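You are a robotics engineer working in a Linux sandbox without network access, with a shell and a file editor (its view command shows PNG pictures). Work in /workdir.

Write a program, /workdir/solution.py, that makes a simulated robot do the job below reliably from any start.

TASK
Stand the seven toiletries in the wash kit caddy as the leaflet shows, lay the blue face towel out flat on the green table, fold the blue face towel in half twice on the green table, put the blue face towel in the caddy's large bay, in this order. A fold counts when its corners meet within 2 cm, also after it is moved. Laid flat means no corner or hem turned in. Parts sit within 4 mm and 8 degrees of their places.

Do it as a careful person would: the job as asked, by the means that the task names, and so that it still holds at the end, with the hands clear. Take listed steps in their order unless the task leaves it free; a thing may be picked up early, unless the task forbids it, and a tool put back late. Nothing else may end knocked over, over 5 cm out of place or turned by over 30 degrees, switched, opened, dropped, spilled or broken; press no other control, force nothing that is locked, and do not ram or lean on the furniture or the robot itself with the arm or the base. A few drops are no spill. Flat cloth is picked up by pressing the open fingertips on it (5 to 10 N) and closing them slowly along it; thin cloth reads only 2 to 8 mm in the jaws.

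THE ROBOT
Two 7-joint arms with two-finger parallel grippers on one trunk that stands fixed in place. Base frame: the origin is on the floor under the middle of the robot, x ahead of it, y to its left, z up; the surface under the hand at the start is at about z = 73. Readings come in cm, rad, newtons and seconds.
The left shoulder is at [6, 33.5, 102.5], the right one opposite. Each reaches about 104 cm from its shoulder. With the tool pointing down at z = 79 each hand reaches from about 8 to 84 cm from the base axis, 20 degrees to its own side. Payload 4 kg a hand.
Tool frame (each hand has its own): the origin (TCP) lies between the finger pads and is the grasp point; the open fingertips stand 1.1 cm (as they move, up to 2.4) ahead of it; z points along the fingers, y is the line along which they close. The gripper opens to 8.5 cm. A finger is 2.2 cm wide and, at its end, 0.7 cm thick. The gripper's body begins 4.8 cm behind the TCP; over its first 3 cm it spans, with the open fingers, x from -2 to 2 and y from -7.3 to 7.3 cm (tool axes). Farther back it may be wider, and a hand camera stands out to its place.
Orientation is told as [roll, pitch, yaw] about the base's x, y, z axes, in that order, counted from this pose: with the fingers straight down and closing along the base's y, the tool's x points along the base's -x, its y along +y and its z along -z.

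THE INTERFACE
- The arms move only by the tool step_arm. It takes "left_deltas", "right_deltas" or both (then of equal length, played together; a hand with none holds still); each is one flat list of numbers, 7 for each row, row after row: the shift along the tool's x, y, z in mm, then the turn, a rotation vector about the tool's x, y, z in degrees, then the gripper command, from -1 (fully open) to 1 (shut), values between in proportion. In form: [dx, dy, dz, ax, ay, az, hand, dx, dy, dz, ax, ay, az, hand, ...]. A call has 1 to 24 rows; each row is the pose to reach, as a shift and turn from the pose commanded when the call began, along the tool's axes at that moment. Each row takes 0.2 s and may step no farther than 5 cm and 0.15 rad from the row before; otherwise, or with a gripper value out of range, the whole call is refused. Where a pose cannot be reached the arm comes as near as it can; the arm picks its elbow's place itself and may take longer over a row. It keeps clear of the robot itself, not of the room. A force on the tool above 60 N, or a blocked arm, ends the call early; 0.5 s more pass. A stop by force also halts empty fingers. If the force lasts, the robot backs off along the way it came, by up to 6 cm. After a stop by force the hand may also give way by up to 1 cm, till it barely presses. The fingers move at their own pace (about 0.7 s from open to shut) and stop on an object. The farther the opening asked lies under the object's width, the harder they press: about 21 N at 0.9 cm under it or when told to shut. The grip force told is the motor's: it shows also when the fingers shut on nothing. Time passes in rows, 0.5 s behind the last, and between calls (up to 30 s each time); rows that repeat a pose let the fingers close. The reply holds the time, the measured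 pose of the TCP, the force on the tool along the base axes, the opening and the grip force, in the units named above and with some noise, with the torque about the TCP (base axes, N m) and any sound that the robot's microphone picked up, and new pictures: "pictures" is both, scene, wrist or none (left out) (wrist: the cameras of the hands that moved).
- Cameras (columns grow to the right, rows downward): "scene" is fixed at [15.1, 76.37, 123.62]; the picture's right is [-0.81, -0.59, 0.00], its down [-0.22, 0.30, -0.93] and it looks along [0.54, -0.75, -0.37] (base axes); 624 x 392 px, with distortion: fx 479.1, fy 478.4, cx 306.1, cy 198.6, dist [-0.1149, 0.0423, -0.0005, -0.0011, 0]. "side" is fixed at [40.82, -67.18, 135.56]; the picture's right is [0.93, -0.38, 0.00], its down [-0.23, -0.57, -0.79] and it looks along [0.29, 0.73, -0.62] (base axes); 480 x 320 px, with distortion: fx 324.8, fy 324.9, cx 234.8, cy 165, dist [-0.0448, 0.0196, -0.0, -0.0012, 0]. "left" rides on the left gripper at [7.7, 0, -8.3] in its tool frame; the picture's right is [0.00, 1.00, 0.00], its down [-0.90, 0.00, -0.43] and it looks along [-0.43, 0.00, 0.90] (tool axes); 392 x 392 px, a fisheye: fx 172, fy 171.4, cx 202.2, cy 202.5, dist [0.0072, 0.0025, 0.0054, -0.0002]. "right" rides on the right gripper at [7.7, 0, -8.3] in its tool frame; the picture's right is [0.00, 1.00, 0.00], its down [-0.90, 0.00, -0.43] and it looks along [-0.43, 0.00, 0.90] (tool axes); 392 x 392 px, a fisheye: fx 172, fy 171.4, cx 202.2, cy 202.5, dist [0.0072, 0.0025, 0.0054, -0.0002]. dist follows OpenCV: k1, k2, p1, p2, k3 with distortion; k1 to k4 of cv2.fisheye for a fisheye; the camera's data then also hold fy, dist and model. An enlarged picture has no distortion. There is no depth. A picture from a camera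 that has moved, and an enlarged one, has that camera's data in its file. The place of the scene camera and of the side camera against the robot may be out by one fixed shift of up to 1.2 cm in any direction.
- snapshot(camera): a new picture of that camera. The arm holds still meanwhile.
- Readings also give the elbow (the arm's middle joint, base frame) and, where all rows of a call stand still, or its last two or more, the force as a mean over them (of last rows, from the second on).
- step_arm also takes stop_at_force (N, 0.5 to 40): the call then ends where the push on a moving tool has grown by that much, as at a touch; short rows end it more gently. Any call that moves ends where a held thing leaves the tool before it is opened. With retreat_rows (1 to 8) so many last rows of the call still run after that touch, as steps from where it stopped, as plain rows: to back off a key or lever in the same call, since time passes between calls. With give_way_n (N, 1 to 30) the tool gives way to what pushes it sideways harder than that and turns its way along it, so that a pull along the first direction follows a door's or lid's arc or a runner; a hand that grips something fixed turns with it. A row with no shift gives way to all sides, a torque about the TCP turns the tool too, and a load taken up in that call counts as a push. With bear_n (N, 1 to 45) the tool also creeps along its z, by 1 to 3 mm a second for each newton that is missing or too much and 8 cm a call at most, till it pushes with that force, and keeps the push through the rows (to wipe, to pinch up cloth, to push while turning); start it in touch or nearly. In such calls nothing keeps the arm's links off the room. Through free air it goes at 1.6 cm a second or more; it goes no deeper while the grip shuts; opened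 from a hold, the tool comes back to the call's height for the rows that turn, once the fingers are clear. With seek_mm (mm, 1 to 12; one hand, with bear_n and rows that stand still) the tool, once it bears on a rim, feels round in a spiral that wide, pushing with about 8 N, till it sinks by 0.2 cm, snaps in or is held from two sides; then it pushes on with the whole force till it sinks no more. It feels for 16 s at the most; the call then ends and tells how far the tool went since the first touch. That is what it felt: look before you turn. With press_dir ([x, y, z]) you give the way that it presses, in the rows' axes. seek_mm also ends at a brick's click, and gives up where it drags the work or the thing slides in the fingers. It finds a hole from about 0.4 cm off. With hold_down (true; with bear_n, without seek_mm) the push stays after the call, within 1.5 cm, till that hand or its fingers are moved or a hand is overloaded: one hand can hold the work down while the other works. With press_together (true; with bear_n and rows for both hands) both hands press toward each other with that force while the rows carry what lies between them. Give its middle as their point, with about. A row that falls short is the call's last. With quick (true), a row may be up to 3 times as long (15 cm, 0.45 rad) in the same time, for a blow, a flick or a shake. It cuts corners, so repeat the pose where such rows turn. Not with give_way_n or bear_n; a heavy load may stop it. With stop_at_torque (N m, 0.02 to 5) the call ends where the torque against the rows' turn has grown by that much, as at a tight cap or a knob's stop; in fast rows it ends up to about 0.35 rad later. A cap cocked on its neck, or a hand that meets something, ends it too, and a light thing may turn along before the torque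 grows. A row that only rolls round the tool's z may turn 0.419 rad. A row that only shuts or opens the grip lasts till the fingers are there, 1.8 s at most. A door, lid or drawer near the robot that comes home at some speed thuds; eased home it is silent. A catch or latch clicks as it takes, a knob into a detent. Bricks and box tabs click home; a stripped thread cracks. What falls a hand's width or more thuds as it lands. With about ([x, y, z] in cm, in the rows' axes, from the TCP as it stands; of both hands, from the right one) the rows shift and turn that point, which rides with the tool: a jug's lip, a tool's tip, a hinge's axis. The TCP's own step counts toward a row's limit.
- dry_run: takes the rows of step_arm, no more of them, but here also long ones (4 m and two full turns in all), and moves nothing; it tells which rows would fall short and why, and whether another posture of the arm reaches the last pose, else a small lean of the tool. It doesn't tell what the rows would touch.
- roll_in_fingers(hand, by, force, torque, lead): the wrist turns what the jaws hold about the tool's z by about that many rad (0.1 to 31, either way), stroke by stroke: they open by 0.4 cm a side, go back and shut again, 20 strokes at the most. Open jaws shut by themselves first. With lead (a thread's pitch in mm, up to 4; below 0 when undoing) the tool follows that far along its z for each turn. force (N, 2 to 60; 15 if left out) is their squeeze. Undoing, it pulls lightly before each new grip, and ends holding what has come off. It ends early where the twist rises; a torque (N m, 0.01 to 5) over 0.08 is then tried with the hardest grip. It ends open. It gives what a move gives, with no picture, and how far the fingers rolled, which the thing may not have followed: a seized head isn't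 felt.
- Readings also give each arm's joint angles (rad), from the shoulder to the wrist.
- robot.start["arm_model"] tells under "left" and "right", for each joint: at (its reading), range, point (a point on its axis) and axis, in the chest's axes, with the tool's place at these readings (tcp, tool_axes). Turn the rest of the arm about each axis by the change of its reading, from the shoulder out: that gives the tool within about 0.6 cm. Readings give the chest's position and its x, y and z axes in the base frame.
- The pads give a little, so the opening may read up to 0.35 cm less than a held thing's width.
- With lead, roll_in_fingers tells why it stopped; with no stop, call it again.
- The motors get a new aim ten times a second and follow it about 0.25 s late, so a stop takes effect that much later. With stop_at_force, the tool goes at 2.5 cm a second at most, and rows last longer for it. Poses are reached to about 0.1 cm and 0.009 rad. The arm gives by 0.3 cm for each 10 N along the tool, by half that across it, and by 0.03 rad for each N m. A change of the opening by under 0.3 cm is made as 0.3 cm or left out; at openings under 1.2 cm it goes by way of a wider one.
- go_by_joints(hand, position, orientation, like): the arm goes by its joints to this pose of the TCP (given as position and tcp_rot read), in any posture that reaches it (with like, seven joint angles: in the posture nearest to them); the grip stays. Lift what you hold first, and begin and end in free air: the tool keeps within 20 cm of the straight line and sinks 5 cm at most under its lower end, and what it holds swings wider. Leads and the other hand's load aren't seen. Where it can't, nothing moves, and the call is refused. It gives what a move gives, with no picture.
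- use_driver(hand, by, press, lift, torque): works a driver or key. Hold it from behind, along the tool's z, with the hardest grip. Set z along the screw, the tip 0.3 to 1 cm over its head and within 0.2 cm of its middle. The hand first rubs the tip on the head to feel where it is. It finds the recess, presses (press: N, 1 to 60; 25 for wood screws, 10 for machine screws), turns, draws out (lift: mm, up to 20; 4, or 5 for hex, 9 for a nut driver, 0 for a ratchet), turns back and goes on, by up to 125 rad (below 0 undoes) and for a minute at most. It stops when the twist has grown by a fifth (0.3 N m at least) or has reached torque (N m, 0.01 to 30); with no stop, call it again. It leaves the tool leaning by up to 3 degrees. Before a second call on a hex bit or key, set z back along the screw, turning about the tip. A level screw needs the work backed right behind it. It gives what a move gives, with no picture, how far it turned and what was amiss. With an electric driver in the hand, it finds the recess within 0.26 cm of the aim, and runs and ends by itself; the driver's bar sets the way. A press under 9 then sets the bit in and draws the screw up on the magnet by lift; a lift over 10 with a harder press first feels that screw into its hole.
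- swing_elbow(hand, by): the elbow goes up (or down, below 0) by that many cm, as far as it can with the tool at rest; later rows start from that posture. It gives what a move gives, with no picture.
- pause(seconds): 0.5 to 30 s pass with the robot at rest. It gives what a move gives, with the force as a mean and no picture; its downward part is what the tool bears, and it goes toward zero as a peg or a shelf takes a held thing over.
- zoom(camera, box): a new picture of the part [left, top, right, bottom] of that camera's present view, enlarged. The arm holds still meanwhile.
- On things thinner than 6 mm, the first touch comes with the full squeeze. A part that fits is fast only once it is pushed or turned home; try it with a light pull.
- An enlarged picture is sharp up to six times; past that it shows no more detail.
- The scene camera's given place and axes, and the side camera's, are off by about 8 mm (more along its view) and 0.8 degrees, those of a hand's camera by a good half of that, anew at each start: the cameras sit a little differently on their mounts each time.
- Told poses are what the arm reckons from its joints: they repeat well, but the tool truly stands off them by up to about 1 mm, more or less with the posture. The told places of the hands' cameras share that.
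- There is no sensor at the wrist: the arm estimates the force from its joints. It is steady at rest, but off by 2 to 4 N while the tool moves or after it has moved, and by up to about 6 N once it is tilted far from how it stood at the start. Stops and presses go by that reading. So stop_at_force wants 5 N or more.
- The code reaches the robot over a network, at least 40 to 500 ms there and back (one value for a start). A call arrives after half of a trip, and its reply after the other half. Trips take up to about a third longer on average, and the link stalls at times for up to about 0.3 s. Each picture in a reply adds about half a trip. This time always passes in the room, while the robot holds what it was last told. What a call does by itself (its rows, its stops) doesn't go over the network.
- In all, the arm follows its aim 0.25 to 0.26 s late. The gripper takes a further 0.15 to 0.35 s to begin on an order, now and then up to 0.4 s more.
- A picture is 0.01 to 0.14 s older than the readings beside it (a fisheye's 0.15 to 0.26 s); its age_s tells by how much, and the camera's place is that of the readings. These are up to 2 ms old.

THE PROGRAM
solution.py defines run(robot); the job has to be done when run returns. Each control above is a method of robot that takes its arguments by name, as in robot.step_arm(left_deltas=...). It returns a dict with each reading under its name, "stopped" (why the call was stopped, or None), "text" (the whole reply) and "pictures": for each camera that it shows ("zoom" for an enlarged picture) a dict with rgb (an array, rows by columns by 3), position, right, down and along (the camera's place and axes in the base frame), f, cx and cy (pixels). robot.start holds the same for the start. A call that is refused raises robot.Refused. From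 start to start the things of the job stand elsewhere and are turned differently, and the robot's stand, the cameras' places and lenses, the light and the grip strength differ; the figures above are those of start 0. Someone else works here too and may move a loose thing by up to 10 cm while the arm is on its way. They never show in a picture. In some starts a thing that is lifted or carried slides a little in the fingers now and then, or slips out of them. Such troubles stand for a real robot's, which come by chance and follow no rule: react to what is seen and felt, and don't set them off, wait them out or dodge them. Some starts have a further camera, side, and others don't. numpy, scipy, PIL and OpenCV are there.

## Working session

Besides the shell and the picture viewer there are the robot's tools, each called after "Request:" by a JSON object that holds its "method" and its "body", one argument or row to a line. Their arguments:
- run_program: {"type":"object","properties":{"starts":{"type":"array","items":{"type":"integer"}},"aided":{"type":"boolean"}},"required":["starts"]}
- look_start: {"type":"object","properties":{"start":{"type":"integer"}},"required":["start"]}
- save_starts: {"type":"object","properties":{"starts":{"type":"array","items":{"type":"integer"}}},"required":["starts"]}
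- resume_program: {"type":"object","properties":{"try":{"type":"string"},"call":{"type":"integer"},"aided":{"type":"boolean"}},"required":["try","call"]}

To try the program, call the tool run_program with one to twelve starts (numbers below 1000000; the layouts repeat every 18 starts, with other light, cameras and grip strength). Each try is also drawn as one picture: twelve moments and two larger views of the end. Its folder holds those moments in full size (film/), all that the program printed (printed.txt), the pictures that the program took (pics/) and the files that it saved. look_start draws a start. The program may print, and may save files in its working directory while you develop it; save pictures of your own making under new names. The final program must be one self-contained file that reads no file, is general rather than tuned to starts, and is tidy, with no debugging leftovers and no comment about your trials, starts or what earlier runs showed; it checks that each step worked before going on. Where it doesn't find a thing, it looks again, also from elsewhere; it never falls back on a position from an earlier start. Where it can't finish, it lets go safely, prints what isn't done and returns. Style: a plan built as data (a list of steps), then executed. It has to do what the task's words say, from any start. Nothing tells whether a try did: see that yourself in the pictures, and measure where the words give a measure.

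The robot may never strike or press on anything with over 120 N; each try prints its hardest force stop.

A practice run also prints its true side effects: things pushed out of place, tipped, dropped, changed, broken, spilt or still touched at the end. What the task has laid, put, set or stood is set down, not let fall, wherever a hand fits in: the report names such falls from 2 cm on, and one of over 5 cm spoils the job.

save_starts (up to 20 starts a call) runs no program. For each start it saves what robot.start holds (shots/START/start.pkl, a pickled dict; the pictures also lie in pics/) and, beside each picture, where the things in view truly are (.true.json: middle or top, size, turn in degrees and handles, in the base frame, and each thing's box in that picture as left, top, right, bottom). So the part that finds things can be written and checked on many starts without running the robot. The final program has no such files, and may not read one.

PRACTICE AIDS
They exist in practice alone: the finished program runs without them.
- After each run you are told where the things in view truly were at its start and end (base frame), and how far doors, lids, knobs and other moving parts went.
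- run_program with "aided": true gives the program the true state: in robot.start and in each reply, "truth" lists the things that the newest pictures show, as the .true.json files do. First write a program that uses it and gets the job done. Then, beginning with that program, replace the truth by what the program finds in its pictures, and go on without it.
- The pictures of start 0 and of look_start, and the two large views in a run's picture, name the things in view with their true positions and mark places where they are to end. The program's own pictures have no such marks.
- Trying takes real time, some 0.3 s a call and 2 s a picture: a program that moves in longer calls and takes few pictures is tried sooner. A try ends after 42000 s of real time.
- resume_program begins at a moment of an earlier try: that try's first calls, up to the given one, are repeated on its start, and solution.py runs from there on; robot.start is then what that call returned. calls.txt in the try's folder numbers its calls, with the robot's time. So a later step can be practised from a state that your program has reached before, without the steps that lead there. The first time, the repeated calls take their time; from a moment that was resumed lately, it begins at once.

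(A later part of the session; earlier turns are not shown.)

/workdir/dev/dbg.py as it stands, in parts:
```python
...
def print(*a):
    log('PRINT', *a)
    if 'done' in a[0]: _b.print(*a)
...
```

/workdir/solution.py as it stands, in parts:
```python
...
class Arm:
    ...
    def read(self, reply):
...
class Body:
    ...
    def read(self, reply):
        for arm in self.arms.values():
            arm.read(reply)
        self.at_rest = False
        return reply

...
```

Request:
{"method": "run_program", "body": {
  "starts": [426,427,428,429,430,431,432,433,434,435,436,437]
}}

```text
start 426: the program ran to its end; ended at 764 s after 472 calls; force stops 0; side effects: none; picture: runs/038_start426/film.png
truly, at the start (base frame, cm): wash kit caddy middle [70.7, -20.6, 74.2], turned -95.0 degrees; shampoo bottle middle [50.1, -27.7, 77.4], turned 172.0 degrees; cologne bottle middle [44.5, -20.1, 77.4], turned 46.0 degrees; mouthwash bottle middle [49.6, -36.7, 76.9], turned -169.0 degrees; lotion bottle middle [73.1, -37.5, 77.0], turned -122.0 degrees; soap box middle [50.0, 2.0, 76.6], turned -40.0 degrees; toothpaste box middle [56.2, -35.9, 78.2], turned -63.0 degrees; talc box middle [50.7, -7.1, 76.8], turned 101.0 degrees; blue face towel middle [68.5, 6.0, 74.8], its own corners [[67.3, 8.1, 73.3], [59.0, 3.1, 74.2], [73.2, -7.2, 73.3], [79.7, 16.7, 73.5]], 43% lying open; green table top [74.7, 27.0, 73.0], turned -90.0 degrees; caddy's large bay top [75.5, -21.1, 73.4], turned -95.0 degrees; price block middle [46.2, 25.0, 75.0], turned -90.0 degrees; orange plug middle [49.6, -47.2, 73.5], turned 0.0 degrees; green plug middle [45.2, -47.1, 73.6], turned 0.0 degrees; red plug middle [54.2, -47.2, 73.5], turned 0.0 degrees
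truly, at the end (base frame, cm): wash kit caddy middle [70.7, -20.6, 74.2], turned -95.0 degrees; shampoo bottle middle [64.4, -13.4, 77.8], turned 168.0 degrees; cologne bottle middle [64.0, -17.9, 77.8], turned 43.0 degrees; mouthwash bottle middle [63.7, -22.5, 77.3], turned -149.0 degrees; lotion bottle middle [63.2, -26.8, 77.4], turned -125.0 degrees; soap box middle [59.2, -14.1, 77.0], turned 85.0 degrees; toothpaste box middle [58.6, -20.1, 78.6], turned -95.0 degrees; talc box middle [58.1, -25.6, 77.2], turned 85.0 degrees; blue face towel middle [75.3, -21.1, 74.9], its own corners [[80.9, -29.3, 74.6], [80.9, -28.8, 74.1], [81.0, -28.2, 73.7], [81.1, -27.9, 75.9]], 25% lying open; green table top [74.7, 27.0, 73.0], turned -90.0 degrees; caddy's large bay top [75.5, -21.1, 73.4], turned -95.0 degrees; red plug middle [54.2, -47.2, 73.5], turned 0.0 degrees; orange plug middle [49.6, -47.2, 73.5], turned 0.0 degrees; blue plug middle [58.7, -58.6, 73.6], turned 0.0 degrees; wash kit leaflet middle [97.3, -16.7, 86.3], turned -91.0 degrees; green plug middle [45.2, -47.1, 73.6], turned 0.0 degrees
stand the mouthwash bottle in the caddy: the mouthwash bottle slipped out of the fingers
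lay the towel out flat: the check failed
all steps are done

start 427: the program ran to its end; ended at 683 s after 424 calls; force stops 0; side effects: none; picture: runs/038_start427/film.png
truly, at the start (base frame, cm): wash kit caddy middle [58.3, -17.0, 74.2], turned -90.0 degrees; shampoo bottle middle [35.5, -17.2, 77.4], turned 69.0 degrees; cologne bottle middle [35.9, -27.2, 77.4], turned -114.0 degrees; mouthwash bottle middle [63.0, -34.3, 76.9], turned 104.0 degrees; lotion bottle middle [56.6, -31.7, 77.0], turned 16.0 degrees; soap box middle [48.7, -1.5, 76.6], turned 179.0 degrees; toothpaste box middle [39.1, 5.0, 78.2], turned 166.0 degrees; talc box middle [40.0, -10.5, 76.8], turned 120.0 degrees; blue face towel middle [56.7, 13.3, 74.9], its own corners [[55.7, 14.7, 73.3], [47.4, 8.4, 74.5], [65.0, 1.4, 73.3], [65.0, 25.3, 73.6]], 41% lying open; green table top [64.7, 32.0, 73.0], turned -90.0 degrees; caddy's large bay top [63.1, -17.0, 73.4], turned -90.0 degrees; price block middle [36.2, 30.0, 75.0], turned -90.0 degrees; red plug middle [44.2, -42.2, 73.5], turned 0.0 degrees; orange plug middle [39.6, -42.2, 73.5], turned 0.0 degrees; green plug middle [35.2, -42.1, 73.6], turned 0.0 degrees; blue plug middle [48.7, -53.6, 73.6], turned 0.0 degrees
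truly, at the end (base frame, cm): wash kit caddy middle [58.3, -17.0, 74.2], turned -90.0 degrees; shampoo bottle middle [51.4, -10.4, 77.8], turned 71.0 degrees; cologne bottle middle [51.3, -14.9, 77.8], turned -112.0 degrees; mouthwash bottle middle [51.3, -19.4, 77.3], turned 83.0 degrees; lotion bottle middle [51.4, -23.9, 77.4], turned 18.0 degrees; soap box middle [46.1, -11.5, 77.0], turned -90.0 degrees; toothpaste box middle [46.2, -17.7, 78.6], turned -90.0 degrees; talc box middle [46.1, -23.1, 77.2], turned 90.0 degrees; blue face towel middle [63.1, -17.4, 74.7], its own corners [[69.1, -25.1, 74.7], [69.4, -25.3, 74.1], [69.4, -24.4, 73.7], [69.3, -23.7, 75.9]], 26% lying open; green table top [64.7, 32.0, 73.0], turned -90.0 degrees; caddy's large bay top [63.1, -17.0, 73.4], turned -90.0 degrees; red plug middle [44.2, -42.2, 73.5], turned 0.0 degrees; orange plug middle [39.6, -42.2, 73.5], turned 0.0 degrees; blue plug middle [48.7, -53.6, 73.6], turned 0.0 degrees; yellow t-shirt middle [51.9, 53.0, 75.2], its own corners (two of the hem, then the upper outer ends) [[46.9, 50.7, 73.3], [52.3, 53.6, 73.2], [55.1, 46.8, 73.1], [47.5, 64.5, 73.1]], the middle of its top edge [56.4, 56.5, 73.2], 22% lying open; wash kit leaflet middle [85.4, -12.8, 86.3], turned -86.0 degrees
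lay the towel out flat: the check failed
all steps are done

start 428: the program ran to its end; ended at 667 s after 433 calls; force stops 0; side effects: none; picture: runs/038_start428/film.png
truly, at the start (base frame, cm): wash kit caddy middle [62.3, -31.4, 74.2], turned -84.0 degrees; shampoo bottle middle [63.0, -46.4, 77.4], turned -129.0 degrees; cologne bottle middle [37.8, -42.1, 77.4], turned -38.0 degrees; mouthwash bottle middle [54.7, -46.4, 76.9], turned -90.0 degrees; lotion bottle middle [47.2, -48.5, 77.0], turned -78.0 degrees; soap box middle [43.2, -40.9, 76.6], turned -88.0 degrees; toothpaste box middle [42.2, -26.6, 78.2], turned -71.0 degrees; talc box middle [43.3, -14.2, 76.8], turned -74.0 degrees; blue face towel middle [61.1, 1.4, 74.8], its own corners [[60.8, 4.1, 73.3], [50.4, -5.6, 75.0], [62.6, -10.8, 73.3], [71.9, 11.3, 73.3]], 42% lying open; green table top [69.7, 17.0, 73.0], turned -90.0 degrees; caddy's large bay top [67.1, -30.9, 73.4], turned -84.0 degrees; red plug middle [49.2, -57.2, 73.5], turned 0.0 degrees; orange plug middle [44.6, -57.2, 73.5], turned 0.0 degrees; price block middle [41.2, 15.0, 75.0], turned -90.0 degrees; green plug middle [40.2, -57.1, 73.6], turned 0.0 degrees; blue plug middle [53.7, -68.5, 73.6], turned 0.0 degrees
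truly, at the end (base frame, cm): wash kit caddy middle [62.3, -31.4, 74.2], turned -84.0 degrees; shampoo bottle middle [54.8, -25.6, 77.8], turned -159.0 degrees; cologne bottle middle [55.2, -30.1, 77.8], turned 22.0 degrees; mouthwash bottle middle [55.7, -34.5, 77.3], turned -59.0 degrees; lotion bottle middle [56.2, -38.9, 77.4], turned -77.0 degrees; soap box middle [49.6, -27.2, 77.0], turned 96.0 degrees; toothpaste box middle [50.4, -33.2, 78.6], turned -84.0 degrees; talc box middle [50.9, -38.7, 77.2], turned -84.0 degrees; blue face towel middle [67.4, -30.9, 74.8], its own corners [[74.3, -38.1, 74.7], [74.1, -38.1, 74.2], [74.0, -37.6, 73.7], [73.9, -36.8, 75.7]], 26% lying open; green table top [69.7, 17.0, 73.0], turned -90.0 degrees; caddy's large bay top [67.1, -30.9, 73.4], turned -84.0 degrees; red plug middle [49.2, -57.2, 73.5], turned 0.0 degrees; orange plug middle [44.6, -57.2, 73.5], turned 0.0 degrees; wash kit leaflet middle [91.0, -29.1, 86.3], turned -91.0 degrees; blue plug middle [53.7, -68.5, 73.6], turned 0.0 degrees; green plug middle [40.2, -57.1, 73.6], turned 0.0 degrees
lay the towel out flat: the check failed
all steps are done

start 429: the program ran to its end; ended at 792 s after 437 calls; force stops 0; side effects: none; picture: runs/038_start429/film.png
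truly, at the start (base frame, cm): wash kit caddy middle [63.6, -19.8, 74.2], turned -90.0 degrees; shampoo bottle middle [44.2, -37.2, 77.4], turned 152.0 degrees; cologne bottle middle [53.1, -33.8, 77.4], turned -17.0 degrees; mouthwash bottle middle [58.9, -34.1, 76.9], turned -23.0 degrees; lotion bottle middle [69.9, -34.0, 77.0], turned -171.0 degrees; soap box middle [44.1, -8.4, 76.6], turned -68.0 degrees; toothpaste box middle [43.3, 5.6, 78.2], turned 28.0 degrees; talc box middle [43.9, -0.5, 76.8], turned 169.0 degrees; blue face towel middle [60.7, 12.1, 74.8], its own corners [[59.9, 13.9, 73.3], [51.7, 7.4, 75.4], [69.7, 1.1, 73.3], [66.8, 26.3, 73.6]], 44% lying open; green table top [69.7, 27.0, 73.0], turned -90.0 degrees; caddy's large bay top [68.4, -19.8, 73.4], turned -90.0 degrees; price block middle [41.2, 25.0, 75.0], turned -90.0 degrees; red plug middle [49.2, -47.2, 73.5], turned 0.0 degrees; orange plug middle [44.6, -47.2, 73.5], turned 0.0 degrees; green plug middle [40.2, -47.1, 73.6], turned 0.0 degrees; yellow t-shirt middle [56.9, 48.0, 75.2], its own corners (two of the hem, then the upper outer ends) [[51.9, 45.6, 73.3], [57.3, 48.6, 73.2], [60.1, 41.8, 73.1], [52.5, 59.5, 73.1]], the middle of its top edge [61.4, 51.5, 73.2], 22% lying open
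truly, at the end (base frame, cm): wash kit caddy middle [63.6, -19.8, 74.2], turned -90.0 degrees; shampoo bottle middle [56.6, -13.2, 77.8], turned 169.0 degrees; cologne bottle middle [56.7, -17.7, 77.8], turned -73.0 degrees; mouthwash bottle middle [56.7, -22.3, 77.3], turned -20.0 degrees; lotion bottle middle [56.7, -26.7, 77.4], turned -168.0 degrees; soap box middle [51.5, -14.3, 77.0], turned -89.0 degrees; toothpaste box middle [51.5, -20.4, 78.6], turned 91.0 degrees; talc box middle [51.5, -25.8, 77.2], turned 90.0 degrees; blue face towel middle [68.6, -19.6, 74.7], its own corners [[74.7, -27.3, 74.7], [74.8, -26.9, 74.2], [74.8, -26.7, 73.7], [74.3, -26.0, 75.7]], 26% lying open; green table top [69.7, 27.0, 73.0], turned -90.0 degrees; caddy's large bay top [68.4, -19.8, 73.4], turned -90.0 degrees; red plug middle [49.2, -47.2, 73.5], turned 0.0 degrees; orange plug middle [44.6, -47.2, 73.5], turned 0.0 degrees; blue plug middle [53.7, -58.6, 73.6], turned 0.0 degrees; green plug middle [40.2, -47.1, 73.6], turned 0.0 degrees; wash kit leaflet middle [91.1, -13.1, 86.3], turned -90.0 degrees
lay the towel out flat: the check failed
all steps are done

start 430: the program ran to its end; ended at 682 s after 404 calls; force stops 0; side effects: none; picture: runs/038_start430/film.png
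truly, at the start (base frame, cm): wash kit caddy middle [63.7, -26.0, 74.2], turned -89.0 degrees; shampoo bottle middle [42.2, -27.5, 77.4], turned 37.0 degrees; cologne bottle middle [48.6, -40.3, 77.4], turned 114.0 degrees; mouthwash bottle middle [59.6, -40.8, 76.9], turned -61.0 degrees; lotion bottle middle [70.3, -40.3, 77.0], turned 5.0 degrees; soap box middle [42.3, -16.4, 76.6], turned 85.0 degrees; toothpaste box middle [40.8, -33.6, 78.2], turned 6.0 degrees; talc box middle [46.6, 1.3, 76.8], turned 51.0 degrees; blue face towel middle [62.4, 3.3, 74.8], its own corners [[61.7, 6.0, 73.3], [52.0, -4.2, 75.0], [64.9, -8.7, 73.3], [72.3, 14.2, 73.3]], 42% lying open; green table top [69.7, 22.0, 73.0], turned -90.0 degrees; caddy's large bay top [68.5, -25.9, 73.4], turned -89.0 degrees; red plug middle [49.2, -52.2, 73.5], turned 0.0 degrees; orange plug middle [44.6, -52.2, 73.5], turned 0.0 degrees; green plug middle [40.2, -52.1, 73.6], turned 0.0 degrees; price block middle [41.2, 20.0, 75.0], turned -90.0 degrees; blue plug middle [53.7, -63.6, 73.6], turned 0.0 degrees
truly, at the end (base frame, cm): wash kit caddy middle [63.7, -26.0, 74.2], turned -89.0 degrees; shampoo bottle middle [56.7, -19.5, 77.8], turned 17.0 degrees; cologne bottle middle [56.8, -24.0, 77.8], turned 117.0 degrees; mouthwash bottle middle [56.9, -28.4, 77.3], turned -58.0 degrees; lotion bottle middle [57.0, -32.9, 77.4], turned 8.0 degrees; soap box middle [51.5, -20.6, 77.0], turned 91.0 degrees; toothpaste box middle [51.6, -26.6, 78.6], turned 90.0 degrees; talc box middle [51.8, -32.2, 77.2], turned 91.0 degrees; blue face towel middle [68.8, -25.7, 74.8], its own corners [[74.9, -33.6, 74.7], [74.9, -33.2, 74.1], [75.2, -32.5, 73.7], [74.7, -32.0, 75.7]], 26% lying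 open; green table top [69.7, 22.0, 73.0], turned -90.0 degrees; caddy's large bay top [68.5, -25.9, 73.4], turned -89.0 degrees; red plug middle [49.2, -52.2, 73.5], turned 0.0 degrees; orange plug middle [44.6, -52.2, 73.5], turned 0.0 degrees; blue plug middle [53.7, -63.6, 73.6], turned 0.0 degrees; wash kit leaflet middle [91.5, -22.6, 86.3], turned -86.0 degrees; green plug middle [40.2, -52.1, 73.6], turned 0.0 degrees
all steps are done

start 431: the program ran to its end; ended at 635 s after 430 calls; force stops 0; side effects: none; picture: runs/038_start431/film.png
truly, at the start (base frame, cm): wash kit caddy middle [63.8, -21.6, 74.2], turned -90.0 degrees; shampoo bottle middle [56.5, -36.6, 77.4], turned 20.0 degrees; cologne bottle middle [67.0, -38.2, 77.4], turned -80.0 degrees; mouthwash bottle middle [49.2, -36.7, 76.9], turned 108.0 degrees; lotion bottle middle [40.0, -28.8, 77.0], turned 52.0 degrees; soap box middle [43.5, -19.6, 76.6], turned -162.0 degrees; toothpaste box middle [38.7, -12.3, 78.2], turned -129.0 degrees; talc box middle [42.3, -36.1, 76.8], turned 139.0 degrees; blue face towel middle [57.6, 12.8, 74.8], its own corners [[56.6, 14.1, 73.3], [48.4, 7.2, 75.2], [66.1, 1.6, 73.3], [64.0, 26.6, 73.4]], 42% lying open; green table top [69.7, 27.0, 73.0], turned -90.0 degrees; caddy's large bay top [68.6, -21.5, 73.4], turned -90.0 degrees; price block middle [41.2, 25.0, 75.0], turned -90.0 degrees; red plug middle [49.2, -47.2, 73.5], turned 0.0 degrees; orange plug middle [44.6, -47.2, 73.5], turned 0.0 degrees; green plug middle [40.2, -47.1, 73.6], turned 0.0 degrees; wash kit leaflet middle [91.5, -18.1, 86.3], turned -94.0 degrees
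truly, at the end (base frame, cm): wash kit caddy middle [63.8, -21.5, 74.2], turned -90.0 degrees; shampoo bottle middle [57.0, -15.0, 77.8], turned -31.0 degrees; cologne bottle middle [57.0, -19.5, 77.8], turned -78.0 degrees; mouthwash bottle middle [56.9, -24.0, 77.3], turned 65.0 degrees; lotion bottle middle [57.1, -28.4, 77.4], turned 70.0 degrees; soap box middle [51.7, -16.1, 77.0], turned -90.0 degrees; toothpaste box middle [51.7, -22.4, 78.6], turned -90.0 degrees; talc box middle [51.8, -27.6, 77.2], turned -90.0 degrees; blue face towel middle [68.7, -21.6, 74.8], its own corners [[74.5, -29.5, 74.7], [74.7, -29.6, 74.1], [74.7, -29.1, 73.7], [74.3, -28.0, 75.7]], 25% lying open; green table top [69.7, 27.0, 73.0], turned -90.0 degrees; caddy's large bay top [68.6, -21.5, 73.4], turned -90.0 degrees; red plug middle [49.2, -47.2, 73.5], turned 0.0 degrees; orange plug middle [44.6, -47.2, 73.5], turned 0.0 degrees; blue plug middle [53.7, -58.6, 73.6], turned 0.0 degrees; green plug middle [40.2, -47.1, 73.6], turned 0.0 degrees; wash kit leaflet middle [91.5, -18.1, 86.3], turned -94.0 degrees
lay the towel out flat: the check failed
all steps are done

start 432: the program ran to its end; ended at 695 s after 464 calls; force stops 0; side effects: none; picture: runs/038_start432/film.png
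truly, at the start (base frame, cm): wash kit caddy middle [68.3, -17.0, 74.2], turned -90.0 degrees; shampoo bottle middle [42.0, -16.0, 77.4], turned -10.0 degrees; cologne bottle middle [73.1, -32.0, 77.4], turned 170.0 degrees; mouthwash bottle middle [41.9, -29.4, 76.9], turned -152.0 degrees; lotion bottle middle [61.0, -31.9, 77.0], turned 88.0 degrees; soap box middle [48.8, -13.9, 76.6], turned -121.0 degrees; toothpaste box middle [50.9, -31.6, 78.2], turned -32.0 degrees; talc box middle [51.5, 11.9, 76.8], turned 148.0 degrees; blue face towel middle [67.7, 12.7, 74.7], its own corners [[66.6, 15.3, 73.3], [58.6, 10.3, 76.1], [74.8, 0.6, 73.3], [75.7, 25.5, 73.6]], 44% lying open; green table top [74.7, 32.0, 73.0], turned -90.0 degrees; caddy's large bay top [73.1, -17.0, 73.4], turned -90.0 degrees; price block middle [46.2, 30.0, 75.0], turned -90.0 degrees; orange plug middle [49.6, -42.2, 73.5], turned 0.0 degrees; green plug middle [45.2, -42.1, 73.6], turned 0.0 degrees; red plug middle [54.2, -42.2, 73.5], turned 0.0 degrees; blue plug middle [58.7, -53.6, 73.6], turned 0.0 degrees
truly, at the end (base frame, cm): wash kit caddy middle [68.3, -17.0, 74.2], turned -90.0 degrees; shampoo bottle middle [61.4, -10.4, 77.8], turned 22.0 degrees; cologne bottle middle [61.4, -15.0, 77.8], turned 172.0 degrees; mouthwash bottle middle [61.4, -19.4, 77.3], turned 180.0 degrees; lotion bottle middle [61.4, -23.9, 77.4], turned 89.0 degrees; soap box middle [56.1, -11.4, 77.0], turned -90.0 degrees; toothpaste box middle [56.1, -17.6, 78.6], turned -90.0 degrees; talc box middle [56.1, -22.9, 77.2], turned -90.0 degrees; blue face towel middle [73.1, -17.1, 74.8], its own corners [[79.5, -24.4, 74.4], [80.0, -23.5, 74.3], [79.7, -23.1, 73.7], [79.8, -23.0,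 75.7]], 26% lying open; green table top [74.7, 32.0, 73.0], turned -90.0 degrees; caddy's large bay top [73.1, -17.0, 73.4], turned -90.0 degrees; red plug middle [54.2, -42.2, 73.5], turned 0.0 degrees; wash kit leaflet middle [94.3, -13.4, 86.3], turned -92.0 degrees; orange plug middle [49.6, -42.2, 73.5], turned 0.0 degrees; blue plug middle [58.7, -53.6, 73.6], turned 0.0 degrees; green plug middle [45.2, -42.1, 73.6], turned 0.0 degrees
stand the talc box in the caddy: the talc box did not go into its socket
lay the towel out flat: the check failed
all steps are done

start 433: the program ran to its end; ended at 747 s after 432 calls; force stops 0; side effects: none; picture: runs/038_start433/film.png
truly, at the start (base frame, cm): wash kit caddy middle [58.5, -25.0, 74.2], turned -88.0 degrees; shampoo bottle middle [43.1, -8.9, 77.4], turned 22.0 degrees; cologne bottle middle [40.9, -37.6, 77.4], turned -180.0 degrees; mouthwash bottle middle [32.7, -29.9, 76.9], turned 74.0 degrees; lotion bottle middle [62.6, -39.0, 77.0], turned -101.0 degrees; soap box middle [36.2, -21.7, 76.6], turned 105.0 degrees; toothpaste box middle [39.1, -33.3, 78.2], turned 0.0 degrees; talc box middle [36.3, -10.1, 76.8], turned 173.0 degrees; blue face towel middle [56.9, 11.9, 74.8], its own corners [[56.1, 13.5, 73.3], [47.5, 7.4, 75.3], [64.4, 0.3, 73.3], [64.8, 24.4, 73.5]], 41% lying open; green table top [64.7, 27.0, 73.0], turned -90.0 degrees; caddy's large bay top [63.3, -24.8, 73.4], turned -88.0 degrees; red plug middle [44.2, -47.2, 73.5], turned 0.0 degrees; orange plug middle [39.6, -47.2, 73.5], turned 0.0 degrees; blue plug middle [48.7, -58.6, 73.6], turned 0.0 degrees; green plug middle [35.2, -47.1, 73.6], turned 0.0 degrees; price block middle [36.2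, 25.0, 75.0], turned -90.0 degrees
truly, at the end (base frame, cm): wash kit caddy middle [58.5, -25.0, 74.2], turned -88.0 degrees; shampoo bottle middle [51.4, -18.7, 77.8], turned 64.0 degrees; cologne bottle middle [51.6, -23.1, 77.8], turned 176.0 degrees; mouthwash bottle middle [51.7, -27.6, 77.3], turned 63.0 degrees; lotion bottle middle [51.9, -32.0, 77.4], turned -105.0 degrees; soap box middle [46.2, -19.8, 77.0], turned 92.0 degrees; toothpaste box middle [46.4, -26.0, 78.6], turned 92.0 degrees; talc box middle [46.6, -31.4, 77.2], turned -88.0 degrees; blue face towel middle [63.3, -25.1, 74.7], its own corners [[69.3, -32.9, 74.7], [69.4, -33.2, 74.0], [69.5, -32.1, 73.7], [69.1, -31.8, 75.9]], 26% lying open; green table top [64.7, 27.0, 73.0], turned -90.0 degrees; caddy's large bay top [63.3, -24.8, 73.4], turned -88.0 degrees; red plug middle [44.2, -47.2, 73.5], turned 0.0 degrees; blue plug middle [48.7, -58.6, 73.6], turned 0.0 degrees; orange plug middle [39.6, -47.2, 73.5], turned 0.0 degrees; red lead middle [44.2, -60.4, 73.3]; green plug middle [35.2, -47.1, 73.6], turned 0.0 degrees
lay the towel out flat: the check failed
all steps are done

start 434: the program ran to its end; ended at 576 s after 408 calls; force stops 0; side effects: none; picture: runs/038_start434/film.png
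truly, at the start (base frame, cm): wash kit caddy middle [57.4, -16.0, 74.2], turned -89.0 degrees; shampoo bottle middle [40.8, -1.1, 77.4], turned 1.0 degrees; cologne bottle middle [39.0, -16.7, 77.4], turned 36.0 degrees; mouthwash bottle middle [64.3, -30.3, 76.9], turned -156.0 degrees; lotion bottle middle [37.6, -29.9, 77.0], turned -138.0 degrees; soap box middle [37.1, -9.7, 76.6], turned -42.0 degrees; toothpaste box middle [41.5, 5.9, 78.2], turned -48.0 degrees; talc box middle [37.5, -23.3, 76.8], turned 70.0 degrees; blue face towel middle [53.6, 15.2, 74.7], its own corners [[52.5, 16.9, 73.3], [43.3, 11.5, 75.1], [60.1, 2.4, 73.3], [63.2, 27.4, 73.5]], 44% lying open; green table top [64.7, 32.0, 73.0], turned -90.0 degrees; caddy's large bay top [62.2, -15.9, 73.4], turned -89.0 degrees; price block middle [36.2, 30.0, 75.0], turned -90.0 degrees; red plug middle [44.2, -42.2, 73.5], turned 0.0 degrees; orange plug middle [39.6, -42.2, 73.5], turned 0.0 degrees; green plug middle [35.2, -42.1, 73.6], turned 0.0 degrees; yellow t-shirt middle [51.9, 53.0, 75.2], its own corners (two of the hem, then the upper outer ends) [[46.9, 50.7, 73.3], [52.3, 53.6, 73.2], [55.1, 46.8, 73.1], [47.5, 64.5, 73.1]], the middle of its top edge [56.4, 56.5, 73.2], 22% lying open
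truly, at the end (base frame, cm): wash kit caddy middle [57.4, -16.0, 74.2], turned -89.0 degrees; shampoo bottle middle [50.4, -9.5, 77.8], turned 4.0 degrees; cologne bottle middle [50.5, -14.0, 77.8], turned 16.0 degrees; mouthwash bottle middle [50.6, -18.5, 77.3], turned -154.0 degrees; lotion bottle middle [50.7, -23.0, 77.4], turned -135.0 degrees; soap box middle [45.3, -10.6, 77.0], turned 91.0 degrees; toothpaste box middle [45.3, -16.9, 78.6], turned -89.0 degrees; talc box middle [45.3, -22.2, 77.2], turned 91.0 degrees; blue face towel middle [62.4, -15.9, 74.8], its own corners [[68.4, -23.8, 74.6], [67.5, -23.8, 73.9], [68.7, -22.7, 73.7], [68.3, -22.5, 75.8]], 26% lying open; green table top [64.7, 32.0, 73.0], turned -90.0 degrees; caddy's large bay top [62.2, -15.9, 73.4], turned -89.0 degrees; red plug middle [44.2, -42.2, 73.5], turned 0.0 degrees; orange plug middle [39.6, -42.2, 73.5], turned 0.0 degrees; blue plug middle [48.7, -53.6, 73.6], turned 0.0 degrees; wash kit leaflet middle [84.8, -13.8, 86.3], turned -89.0 degrees; yellow t-shirt middle [51.9, 53.0, 75.2], its own corners (two of the hem, then the upper outer ends) [[46.9, 50.7, 73.3], [52.3, 53.6, 73.2], [55.1, 46.8, 73.1], [47.5, 64.5, 73.1]], the middle of its top edge [56.4, 56.5, 73.2], 22% lying open
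all steps are done

start 435: the program ran to its end; ended at 816 s after 477 calls; force stops 0; side effects: none; picture: runs/038_start435/film.png
truly, at the start (base frame, cm): wash kit caddy middle [58.4, -29.1, 74.2], turned -93.0 degrees; shampoo bottle middle [68.4, -43.4, 77.4], turned -44.0 degrees; cologne bottle middle [44.8, -13.1, 77.4], turned 26.0 degrees; mouthwash bottle middle [38.1, -22.8, 76.9], turned -10.0 degrees; lotion bottle middle [32.4, -44.2, 77.0], turned -16.0 degrees; soap box middle [33.1, -13.0, 76.6], turned 93.0 degrees; toothpaste box middle [34.6, -36.3, 78.2], turned -118.0 degrees; talc box middle [40.7, 2.2, 76.8], turned -25.0 degrees; blue face towel middle [59.9, 7.0, 74.7], its own corners [[59.0, 8.7, 73.3], [49.3, 3.5, 74.7], [66.5, -6.6, 73.3], [70.2, 18.6, 73.5]], 46% lying open; green table top [64.7, 22.0, 73.0], turned -90.0 degrees; caddy's large bay top [63.2, -29.4, 73.4], turned -93.0 degrees; red plug middle [44.2, -52.2, 73.5], turned 0.0 degrees; orange plug middle [39.6, -52.2, 73.5], turned 0.0 degrees; price block middle [36.2, 20.0, 75.0], turned -90.0 degrees; blue plug middle [48.7, -63.6, 73.6], turned 0.0 degrees; green plug middle [35.2, -52.1, 73.6], turned 0.0 degrees
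truly, at the end (base frame, cm): wash kit caddy middle [58.5, -29.1, 74.2], turned -93.0 degrees; shampoo bottle middle [52.0, -22.0, 77.8], turned -46.0 degrees; cologne bottle middle [51.7, -26.5, 77.8], turned 25.0 degrees; mouthwash bottle middle [51.5, -31.1, 77.3], turned -22.0 degrees; lotion bottle middle [51.1, -35.4, 77.4], turned -17.0 degrees; soap box middle [46.8, -22.7, 77.0], turned 87.0 degrees; toothpaste box middle [46.2, -29.0, 78.6], turned -94.0 degrees; talc box middle [45.9, -34.3, 77.2], turned 87.0 degrees; blue face towel middle [63.3, -29.1, 74.8], its own corners [[68.7, -37.9, 74.4], [68.7, -37.0, 74.1], [68.8, -36.3, 73.7], [68.8, -36.3, 76.0]], 26% lying open; green table top [64.7, 22.0, 73.0], turned -90.0 degrees; caddy's large bay top [63.2, -29.4, 73.4], turned -93.0 degrees; red plug middle [44.2, -52.2, 73.5], turned 0.0 degrees; orange plug middle [39.6, -52.2, 73.5], turned 0.0 degrees; blue plug middle [48.7, -63.6, 73.6], turned 0.0 degrees; green plug middle [35.2, -52.1, 73.6], turned 0.0 degrees; red lead middle [44.2, -65.4, 73.3]
stand the mouthwash bottle in the caddy: the mouthwash bottle slipped out of the fingers
stand the soap box in the caddy: the soap box slipped out of the fingers
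all steps are done

start 436: the program ran to its end; ended at 813 s after 511 calls; force stops 0; side effects: none; picture: runs/038_start436/film.png
truly, at the start (base frame, cm): wash kit caddy middle [63.4, -25.8, 74.2], turned -93.0 degrees; shampoo bottle middle [44.3, -26.0, 77.4], turned 79.0 degrees; cologne bottle middle [38.0, -29.1, 77.4], turned -10.0 degrees; mouthwash bottle middle [73.7, -42.8, 76.9], turned 171.0 degrees; lotion bottle middle [50.5, -39.9, 77.0], turned -23.0 degrees; soap box middle [41.3, -14.3, 76.6], turned -92.0 degrees; toothpaste box middle [41.9, -38.9, 78.2], turned -3.0 degrees; talc box middle [46.0, 1.6, 76.8], turned -122.0 degrees; blue face towel middle [59.4, 6.2, 74.7], its own corners [[58.2, 8.5, 73.3], [49.3, 1.5, 76.8], [62.3, -6.4, 73.3], [70.0, 17.3, 73.5]], 43% lying open; green table top [69.7, 22.0, 73.0], turned -90.0 degrees; caddy's large bay top [68.2, -26.1, 73.4], turned -93.0 degrees; price block middle [41.2, 20.0, 75.0], turned -90.0 degrees; green plug middle [40.2, -52.1, 73.6], turned 0.0 degrees; orange plug middle [44.6, -52.2, 73.5], turned 0.0 degrees; red plug middle [49.2, -52.2, 73.5], turned 0.0 degrees
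truly, at the end (base frame, cm): wash kit caddy middle [63.5, -25.8, 74.2], turned -93.0 degrees; shampoo bottle middle [56.9, -18.9, 77.8], turned 92.0 degrees; cologne bottle middle [56.8, -23.4, 77.8], turned -12.0 degrees; mouthwash bottle middle [56.4, -27.8, 77.3], turned 170.0 degrees; lotion bottle middle [56.1, -32.2, 77.4], turned -62.0 degrees; soap box middle [51.6, -19.6, 77.0], turned -94.0 degrees; toothpaste box middle [51.3, -25.8, 78.6], turned 87.0 degrees; talc box middle [51.0, -31.3, 77.2], turned -93.0 degrees; blue face towel middle [68.3, -26.4, 74.7], its own corners [[74.0, -34.5, 74.7], [74.1, -34.5, 74.2], [74.1, -34.0, 73.7], [74.1, -33.1, 75.7]], 26% lying open; green table top [69.7, 22.0, 73.0], turned -90.0 degrees; caddy's large bay top [68.2, -26.1, 73.4], turned -93.0 degrees; red plug middle [49.2, -52.2, 73.5], turned 0.0 degrees; orange plug middle [44.6, -52.2, 73.5], turned 0.0 degrees; blue plug middle [53.7, -63.6, 73.6], turned 0.0 degrees; green plug middle [40.2, -52.1, 73.6], turned 0.0 degrees; red lead middle [49.2, -65.4, 73.3]
stand the shampoo bottle in the caddy: the shampoo bottle slipped out of the fingers
stand the talc box in the caddy: the talc box slipped out of the fingers
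lay the towel out flat: the check failed
all steps are done

start 437: the program ran to its end; ended at 838 s after 467 calls; force stops 0; side effects: none; picture: runs/038_start437/film.png
truly, at the start (base frame, cm): wash kit caddy middle [58.3, -27.0, 74.2], turned -90.0 degrees; shampoo bottle middle [36.6, -33.6, 77.4], turned -1.0 degrees; cologne bottle middle [44.3, -41.9, 77.4], turned 39.0 degrees; mouthwash bottle middle [67.0, -42.8, 76.9], turned 49.0 degrees; lotion bottle middle [37.2, -41.4, 77.0], turned -69.0 degrees; soap box middle [35.0, -5.3, 76.6], turned 148.0 degrees; toothpaste box middle [36.0, -16.1, 78.2], turned -170.0 degrees; talc box middle [50.7, -42.9, 76.8], turned 161.0 degrees; blue face towel middle [52.0, 4.5, 74.8], its own corners [[51.5, 6.2, 73.3], [43.2, 0.3, 75.7], [60.4, -6.6, 73.3], [57.8, 18.4, 73.5]], 43% lying open; green table top [64.7, 22.0, 73.0], turned -90.0 degrees; caddy's large bay top [63.1, -27.0, 73.4], turned -90.0 degrees; red plug middle [44.2, -52.2, 73.5], turned 0.0 degrees; orange plug middle [39.6, -52.2, 73.5], turned 0.0 degrees; green plug middle [35.2, -52.1, 73.6], turned 0.0 degrees; blue plug middle [48.7, -63.5, 73.6], turned 0.0 degrees; price block middle [36.2, 20.0, 75.0], turned -90.0 degrees
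truly, at the end (base frame, cm): wash kit caddy middle [58.3, -27.0, 74.2], turned -90.0 degrees; shampoo bottle middle [51.4, -20.5, 77.8], turned 9.0 degrees; cologne bottle middle [51.3, -24.9, 77.8], turned -4.0 degrees; mouthwash bottle middle [51.5, -29.5, 77.3], turned 51.0 degrees; lotion bottle middle [51.4, -33.8, 77.4], turned -67.0 degrees; soap box middle [46.3, -21.4, 77.0], turned -90.0 degrees; toothpaste box middle [46.1, -27.6, 78.6], turned -90.0 degrees; talc box middle [46.3, -33.0, 77.2], turned -90.0 degrees; blue face towel middle [62.9, -27.0, 74.8], its own corners [[69.1, -35.1, 74.7], [69.0, -34.9, 74.1], [68.8, -34.4, 73.7], [68.8, -33.5, 75.8]], 26% lying open; green table top [64.7, 22.0, 73.0], turned -90.0 degrees; caddy's large bay top [63.1, -27.0, 73.4], turned -90.0 degrees; red plug middle [44.2, -52.2, 73.5], turned 0.0 degrees; orange plug middle [39.6, -52.2, 73.5], turned 0.0 degrees; blue plug middle [48.7, -63.5, 73.6], turned 0.0 degrees; wash kit leaflet middle [84.8, -23.7, 86.3], turned -89.0 degrees; green plug middle [35.2, -52.1, 73.6], turned 0.0 degrees
lay the towel out flat: the check failed
all steps are done
```

```bash
cd /workdir && cmp solution.py dev/final_038.py && echo same && wc -l solution.py && python3 -c "import ast;ast.parse(open('solution.py').read());print('parses')" && cat dev/stages.py && python3 dev/stages.py 038 && ls -la dev/a.png && ls
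```

```text
same
2256 solution.py
parses
# top-down warps of the towel stages of an unaided run: stages.py run -> dev/a.png
import sys,glob,json,numpy as np,cv2
def load(f):
    j=json.load(open(f[:-3]+'json')); j['f_']=f; return j
def warp(j,mid,z,half,n):
    im=cv2.imread(j['f_']); A=np.array([j['right'],j['down'],j['along']]).T
    t=np.linspace(half,-half,n); X,Y=np.meshgrid(mid[0]+t,mid[1]+t,indexing='ij')
    L=(np.dstack([X,Y,0*X+z])-j['position'])@A
    return cv2.remap(cv2.GaussianBlur(im,(0,0),0.8),np.float32(L[...,0]/L[...,2]*j['f']+j['cx']),np.float32(L[...,1]/L[...,2]*j['f']+j['cy']),cv2.INTER_LINEAR)
rows=[]
for r in sorted(glob.glob('runs/'+sys.argv[1]+'_*')):
    J=[load(f) for f in sorted(glob.glob(r+'/pics/*_zoom.png'),key=lambda f:int(f.split('/')[-1].split('_')[0]))]
    pairs=[(a,b) for a,b in zip(J,J[1:]) if abs(a['position'][2]-104)<2 and abs(b['position'][2]-104)<2 and abs(a['position'][1]-b['position'][1]-34)<3]
    T=[]
    for (a,b),half,z in zip(pairs[-3:],(18,17,11),(73.3,74,75)):
        mid=(np.array(a['position'])+b['position'])[:2]/2-[2,0]; T.append(warp(b,mid,z,half,160))
    T.append(warp(J[-1],J[-1]['position'][:2],75.2,11,160)); row=np.hstack(T)
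    cv2.putText(row,r.split('start')[1]+f' ({len(pairs)})',(2,12),0,0.45,(0,255,255),1); rows.append(row)
if len(rows)%2: rows.append(0*rows[0])
cv2.imwrite('dev/a.png',np.vstack([np.hstack(rows[i:i+2]) for i in range(0,len(rows),2)]))
-rw-r--r-- 1 agent agent 1179215 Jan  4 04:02 dev/a.png
__pycache__
dev
pics
runs
shots
solution.py
start0
```

View /workdir/dev/a.png

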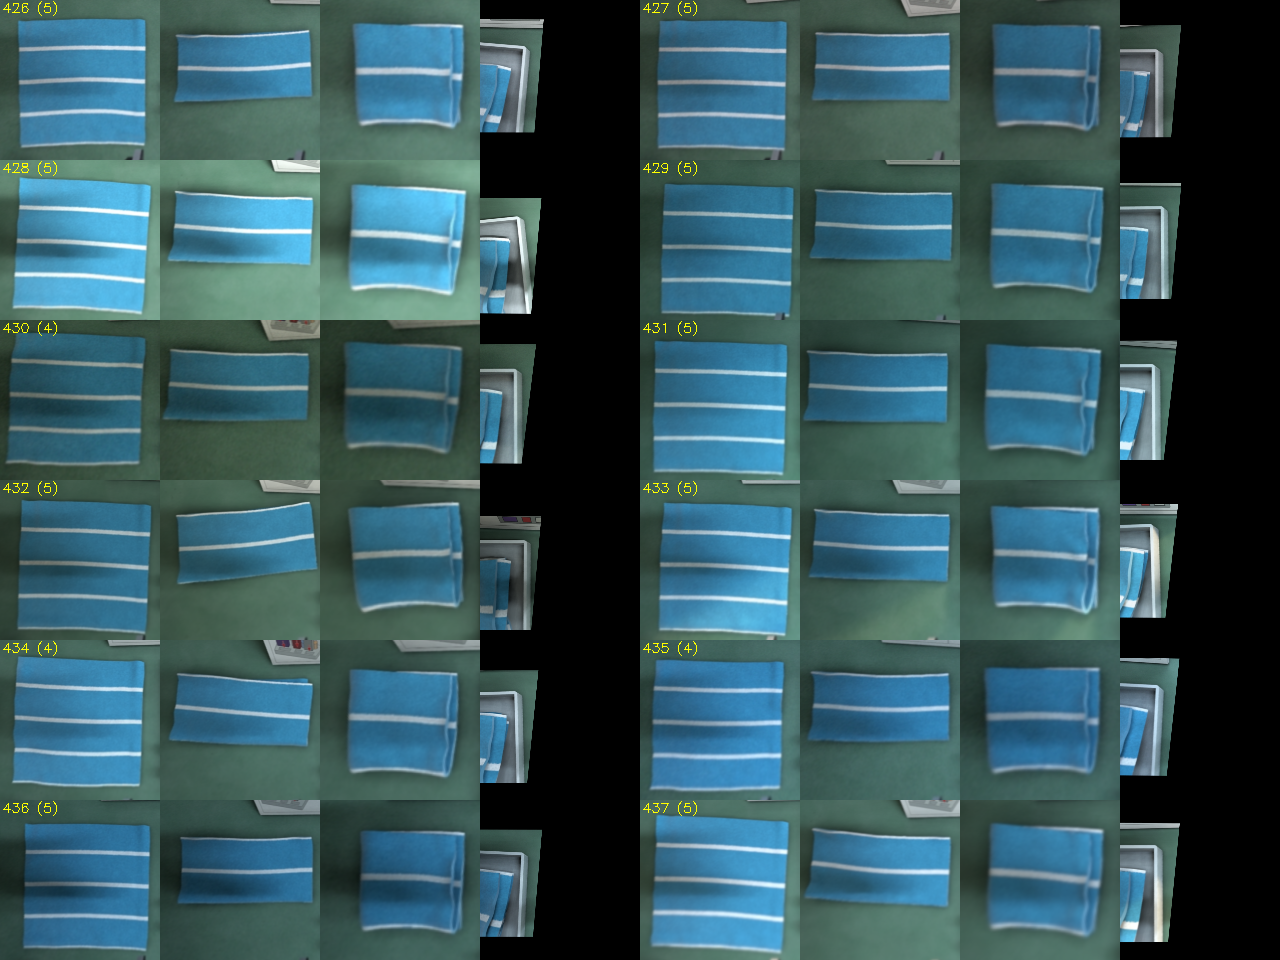

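```bash
cd /workdir && ls runs | grep '^038' && ls runs/038_*426* && for r in runs/038_*; do echo "== $r"; tail -n 40 $r/printed.txt | cut -c1-170; done
```

```text
038_start426
038_start427
038_start428
038_start429
038_start430
038_start431
038_start432
038_start433
038_start434
038_start435
038_start436
038_start437
calls.txt
film
film.png
pics
printed.txt
solution.py
== runs/038_start426
stand the mouthwash bottle in the caddy: the mouthwash bottle slipped out of the fingers
lay the towel out flat: the check failed
all steps are done
== runs/038_start427
lay the towel out flat: the check failed
all steps are done
== runs/038_start428
lay the towel out flat: the check failed
all steps are done
== runs/038_start429
lay the towel out flat: the check failed
all steps are done
== runs/038_start430
all steps are done
== runs/038_start431
lay the towel out flat: the check failed
all steps are done
== runs/038_start432
stand the talc box in the caddy: the talc box did not go into its socket
lay the towel out flat: the check failed
all steps are done
== runs/038_start433
lay the towel out flat: the check failed
all steps are done
== runs/038_start434
all steps are done
== runs/038_start435
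stand the mouthwash bottle in the caddy: the mouthwash bottle slipped out of the fingers
stand the soap box in the caddy: the soap box slipped out of the fingers
all steps are done
== runs/038_start436
stand the shampoo bottle in the caddy: the shampoo bottle slipped out of the fingers
stand the talc box in the caddy: the talc box slipped out of the fingers
lay the towel out flat: the check failed
all steps are done
== runs/038_start437
lay the towel out flat: the check failed
all steps are done
```

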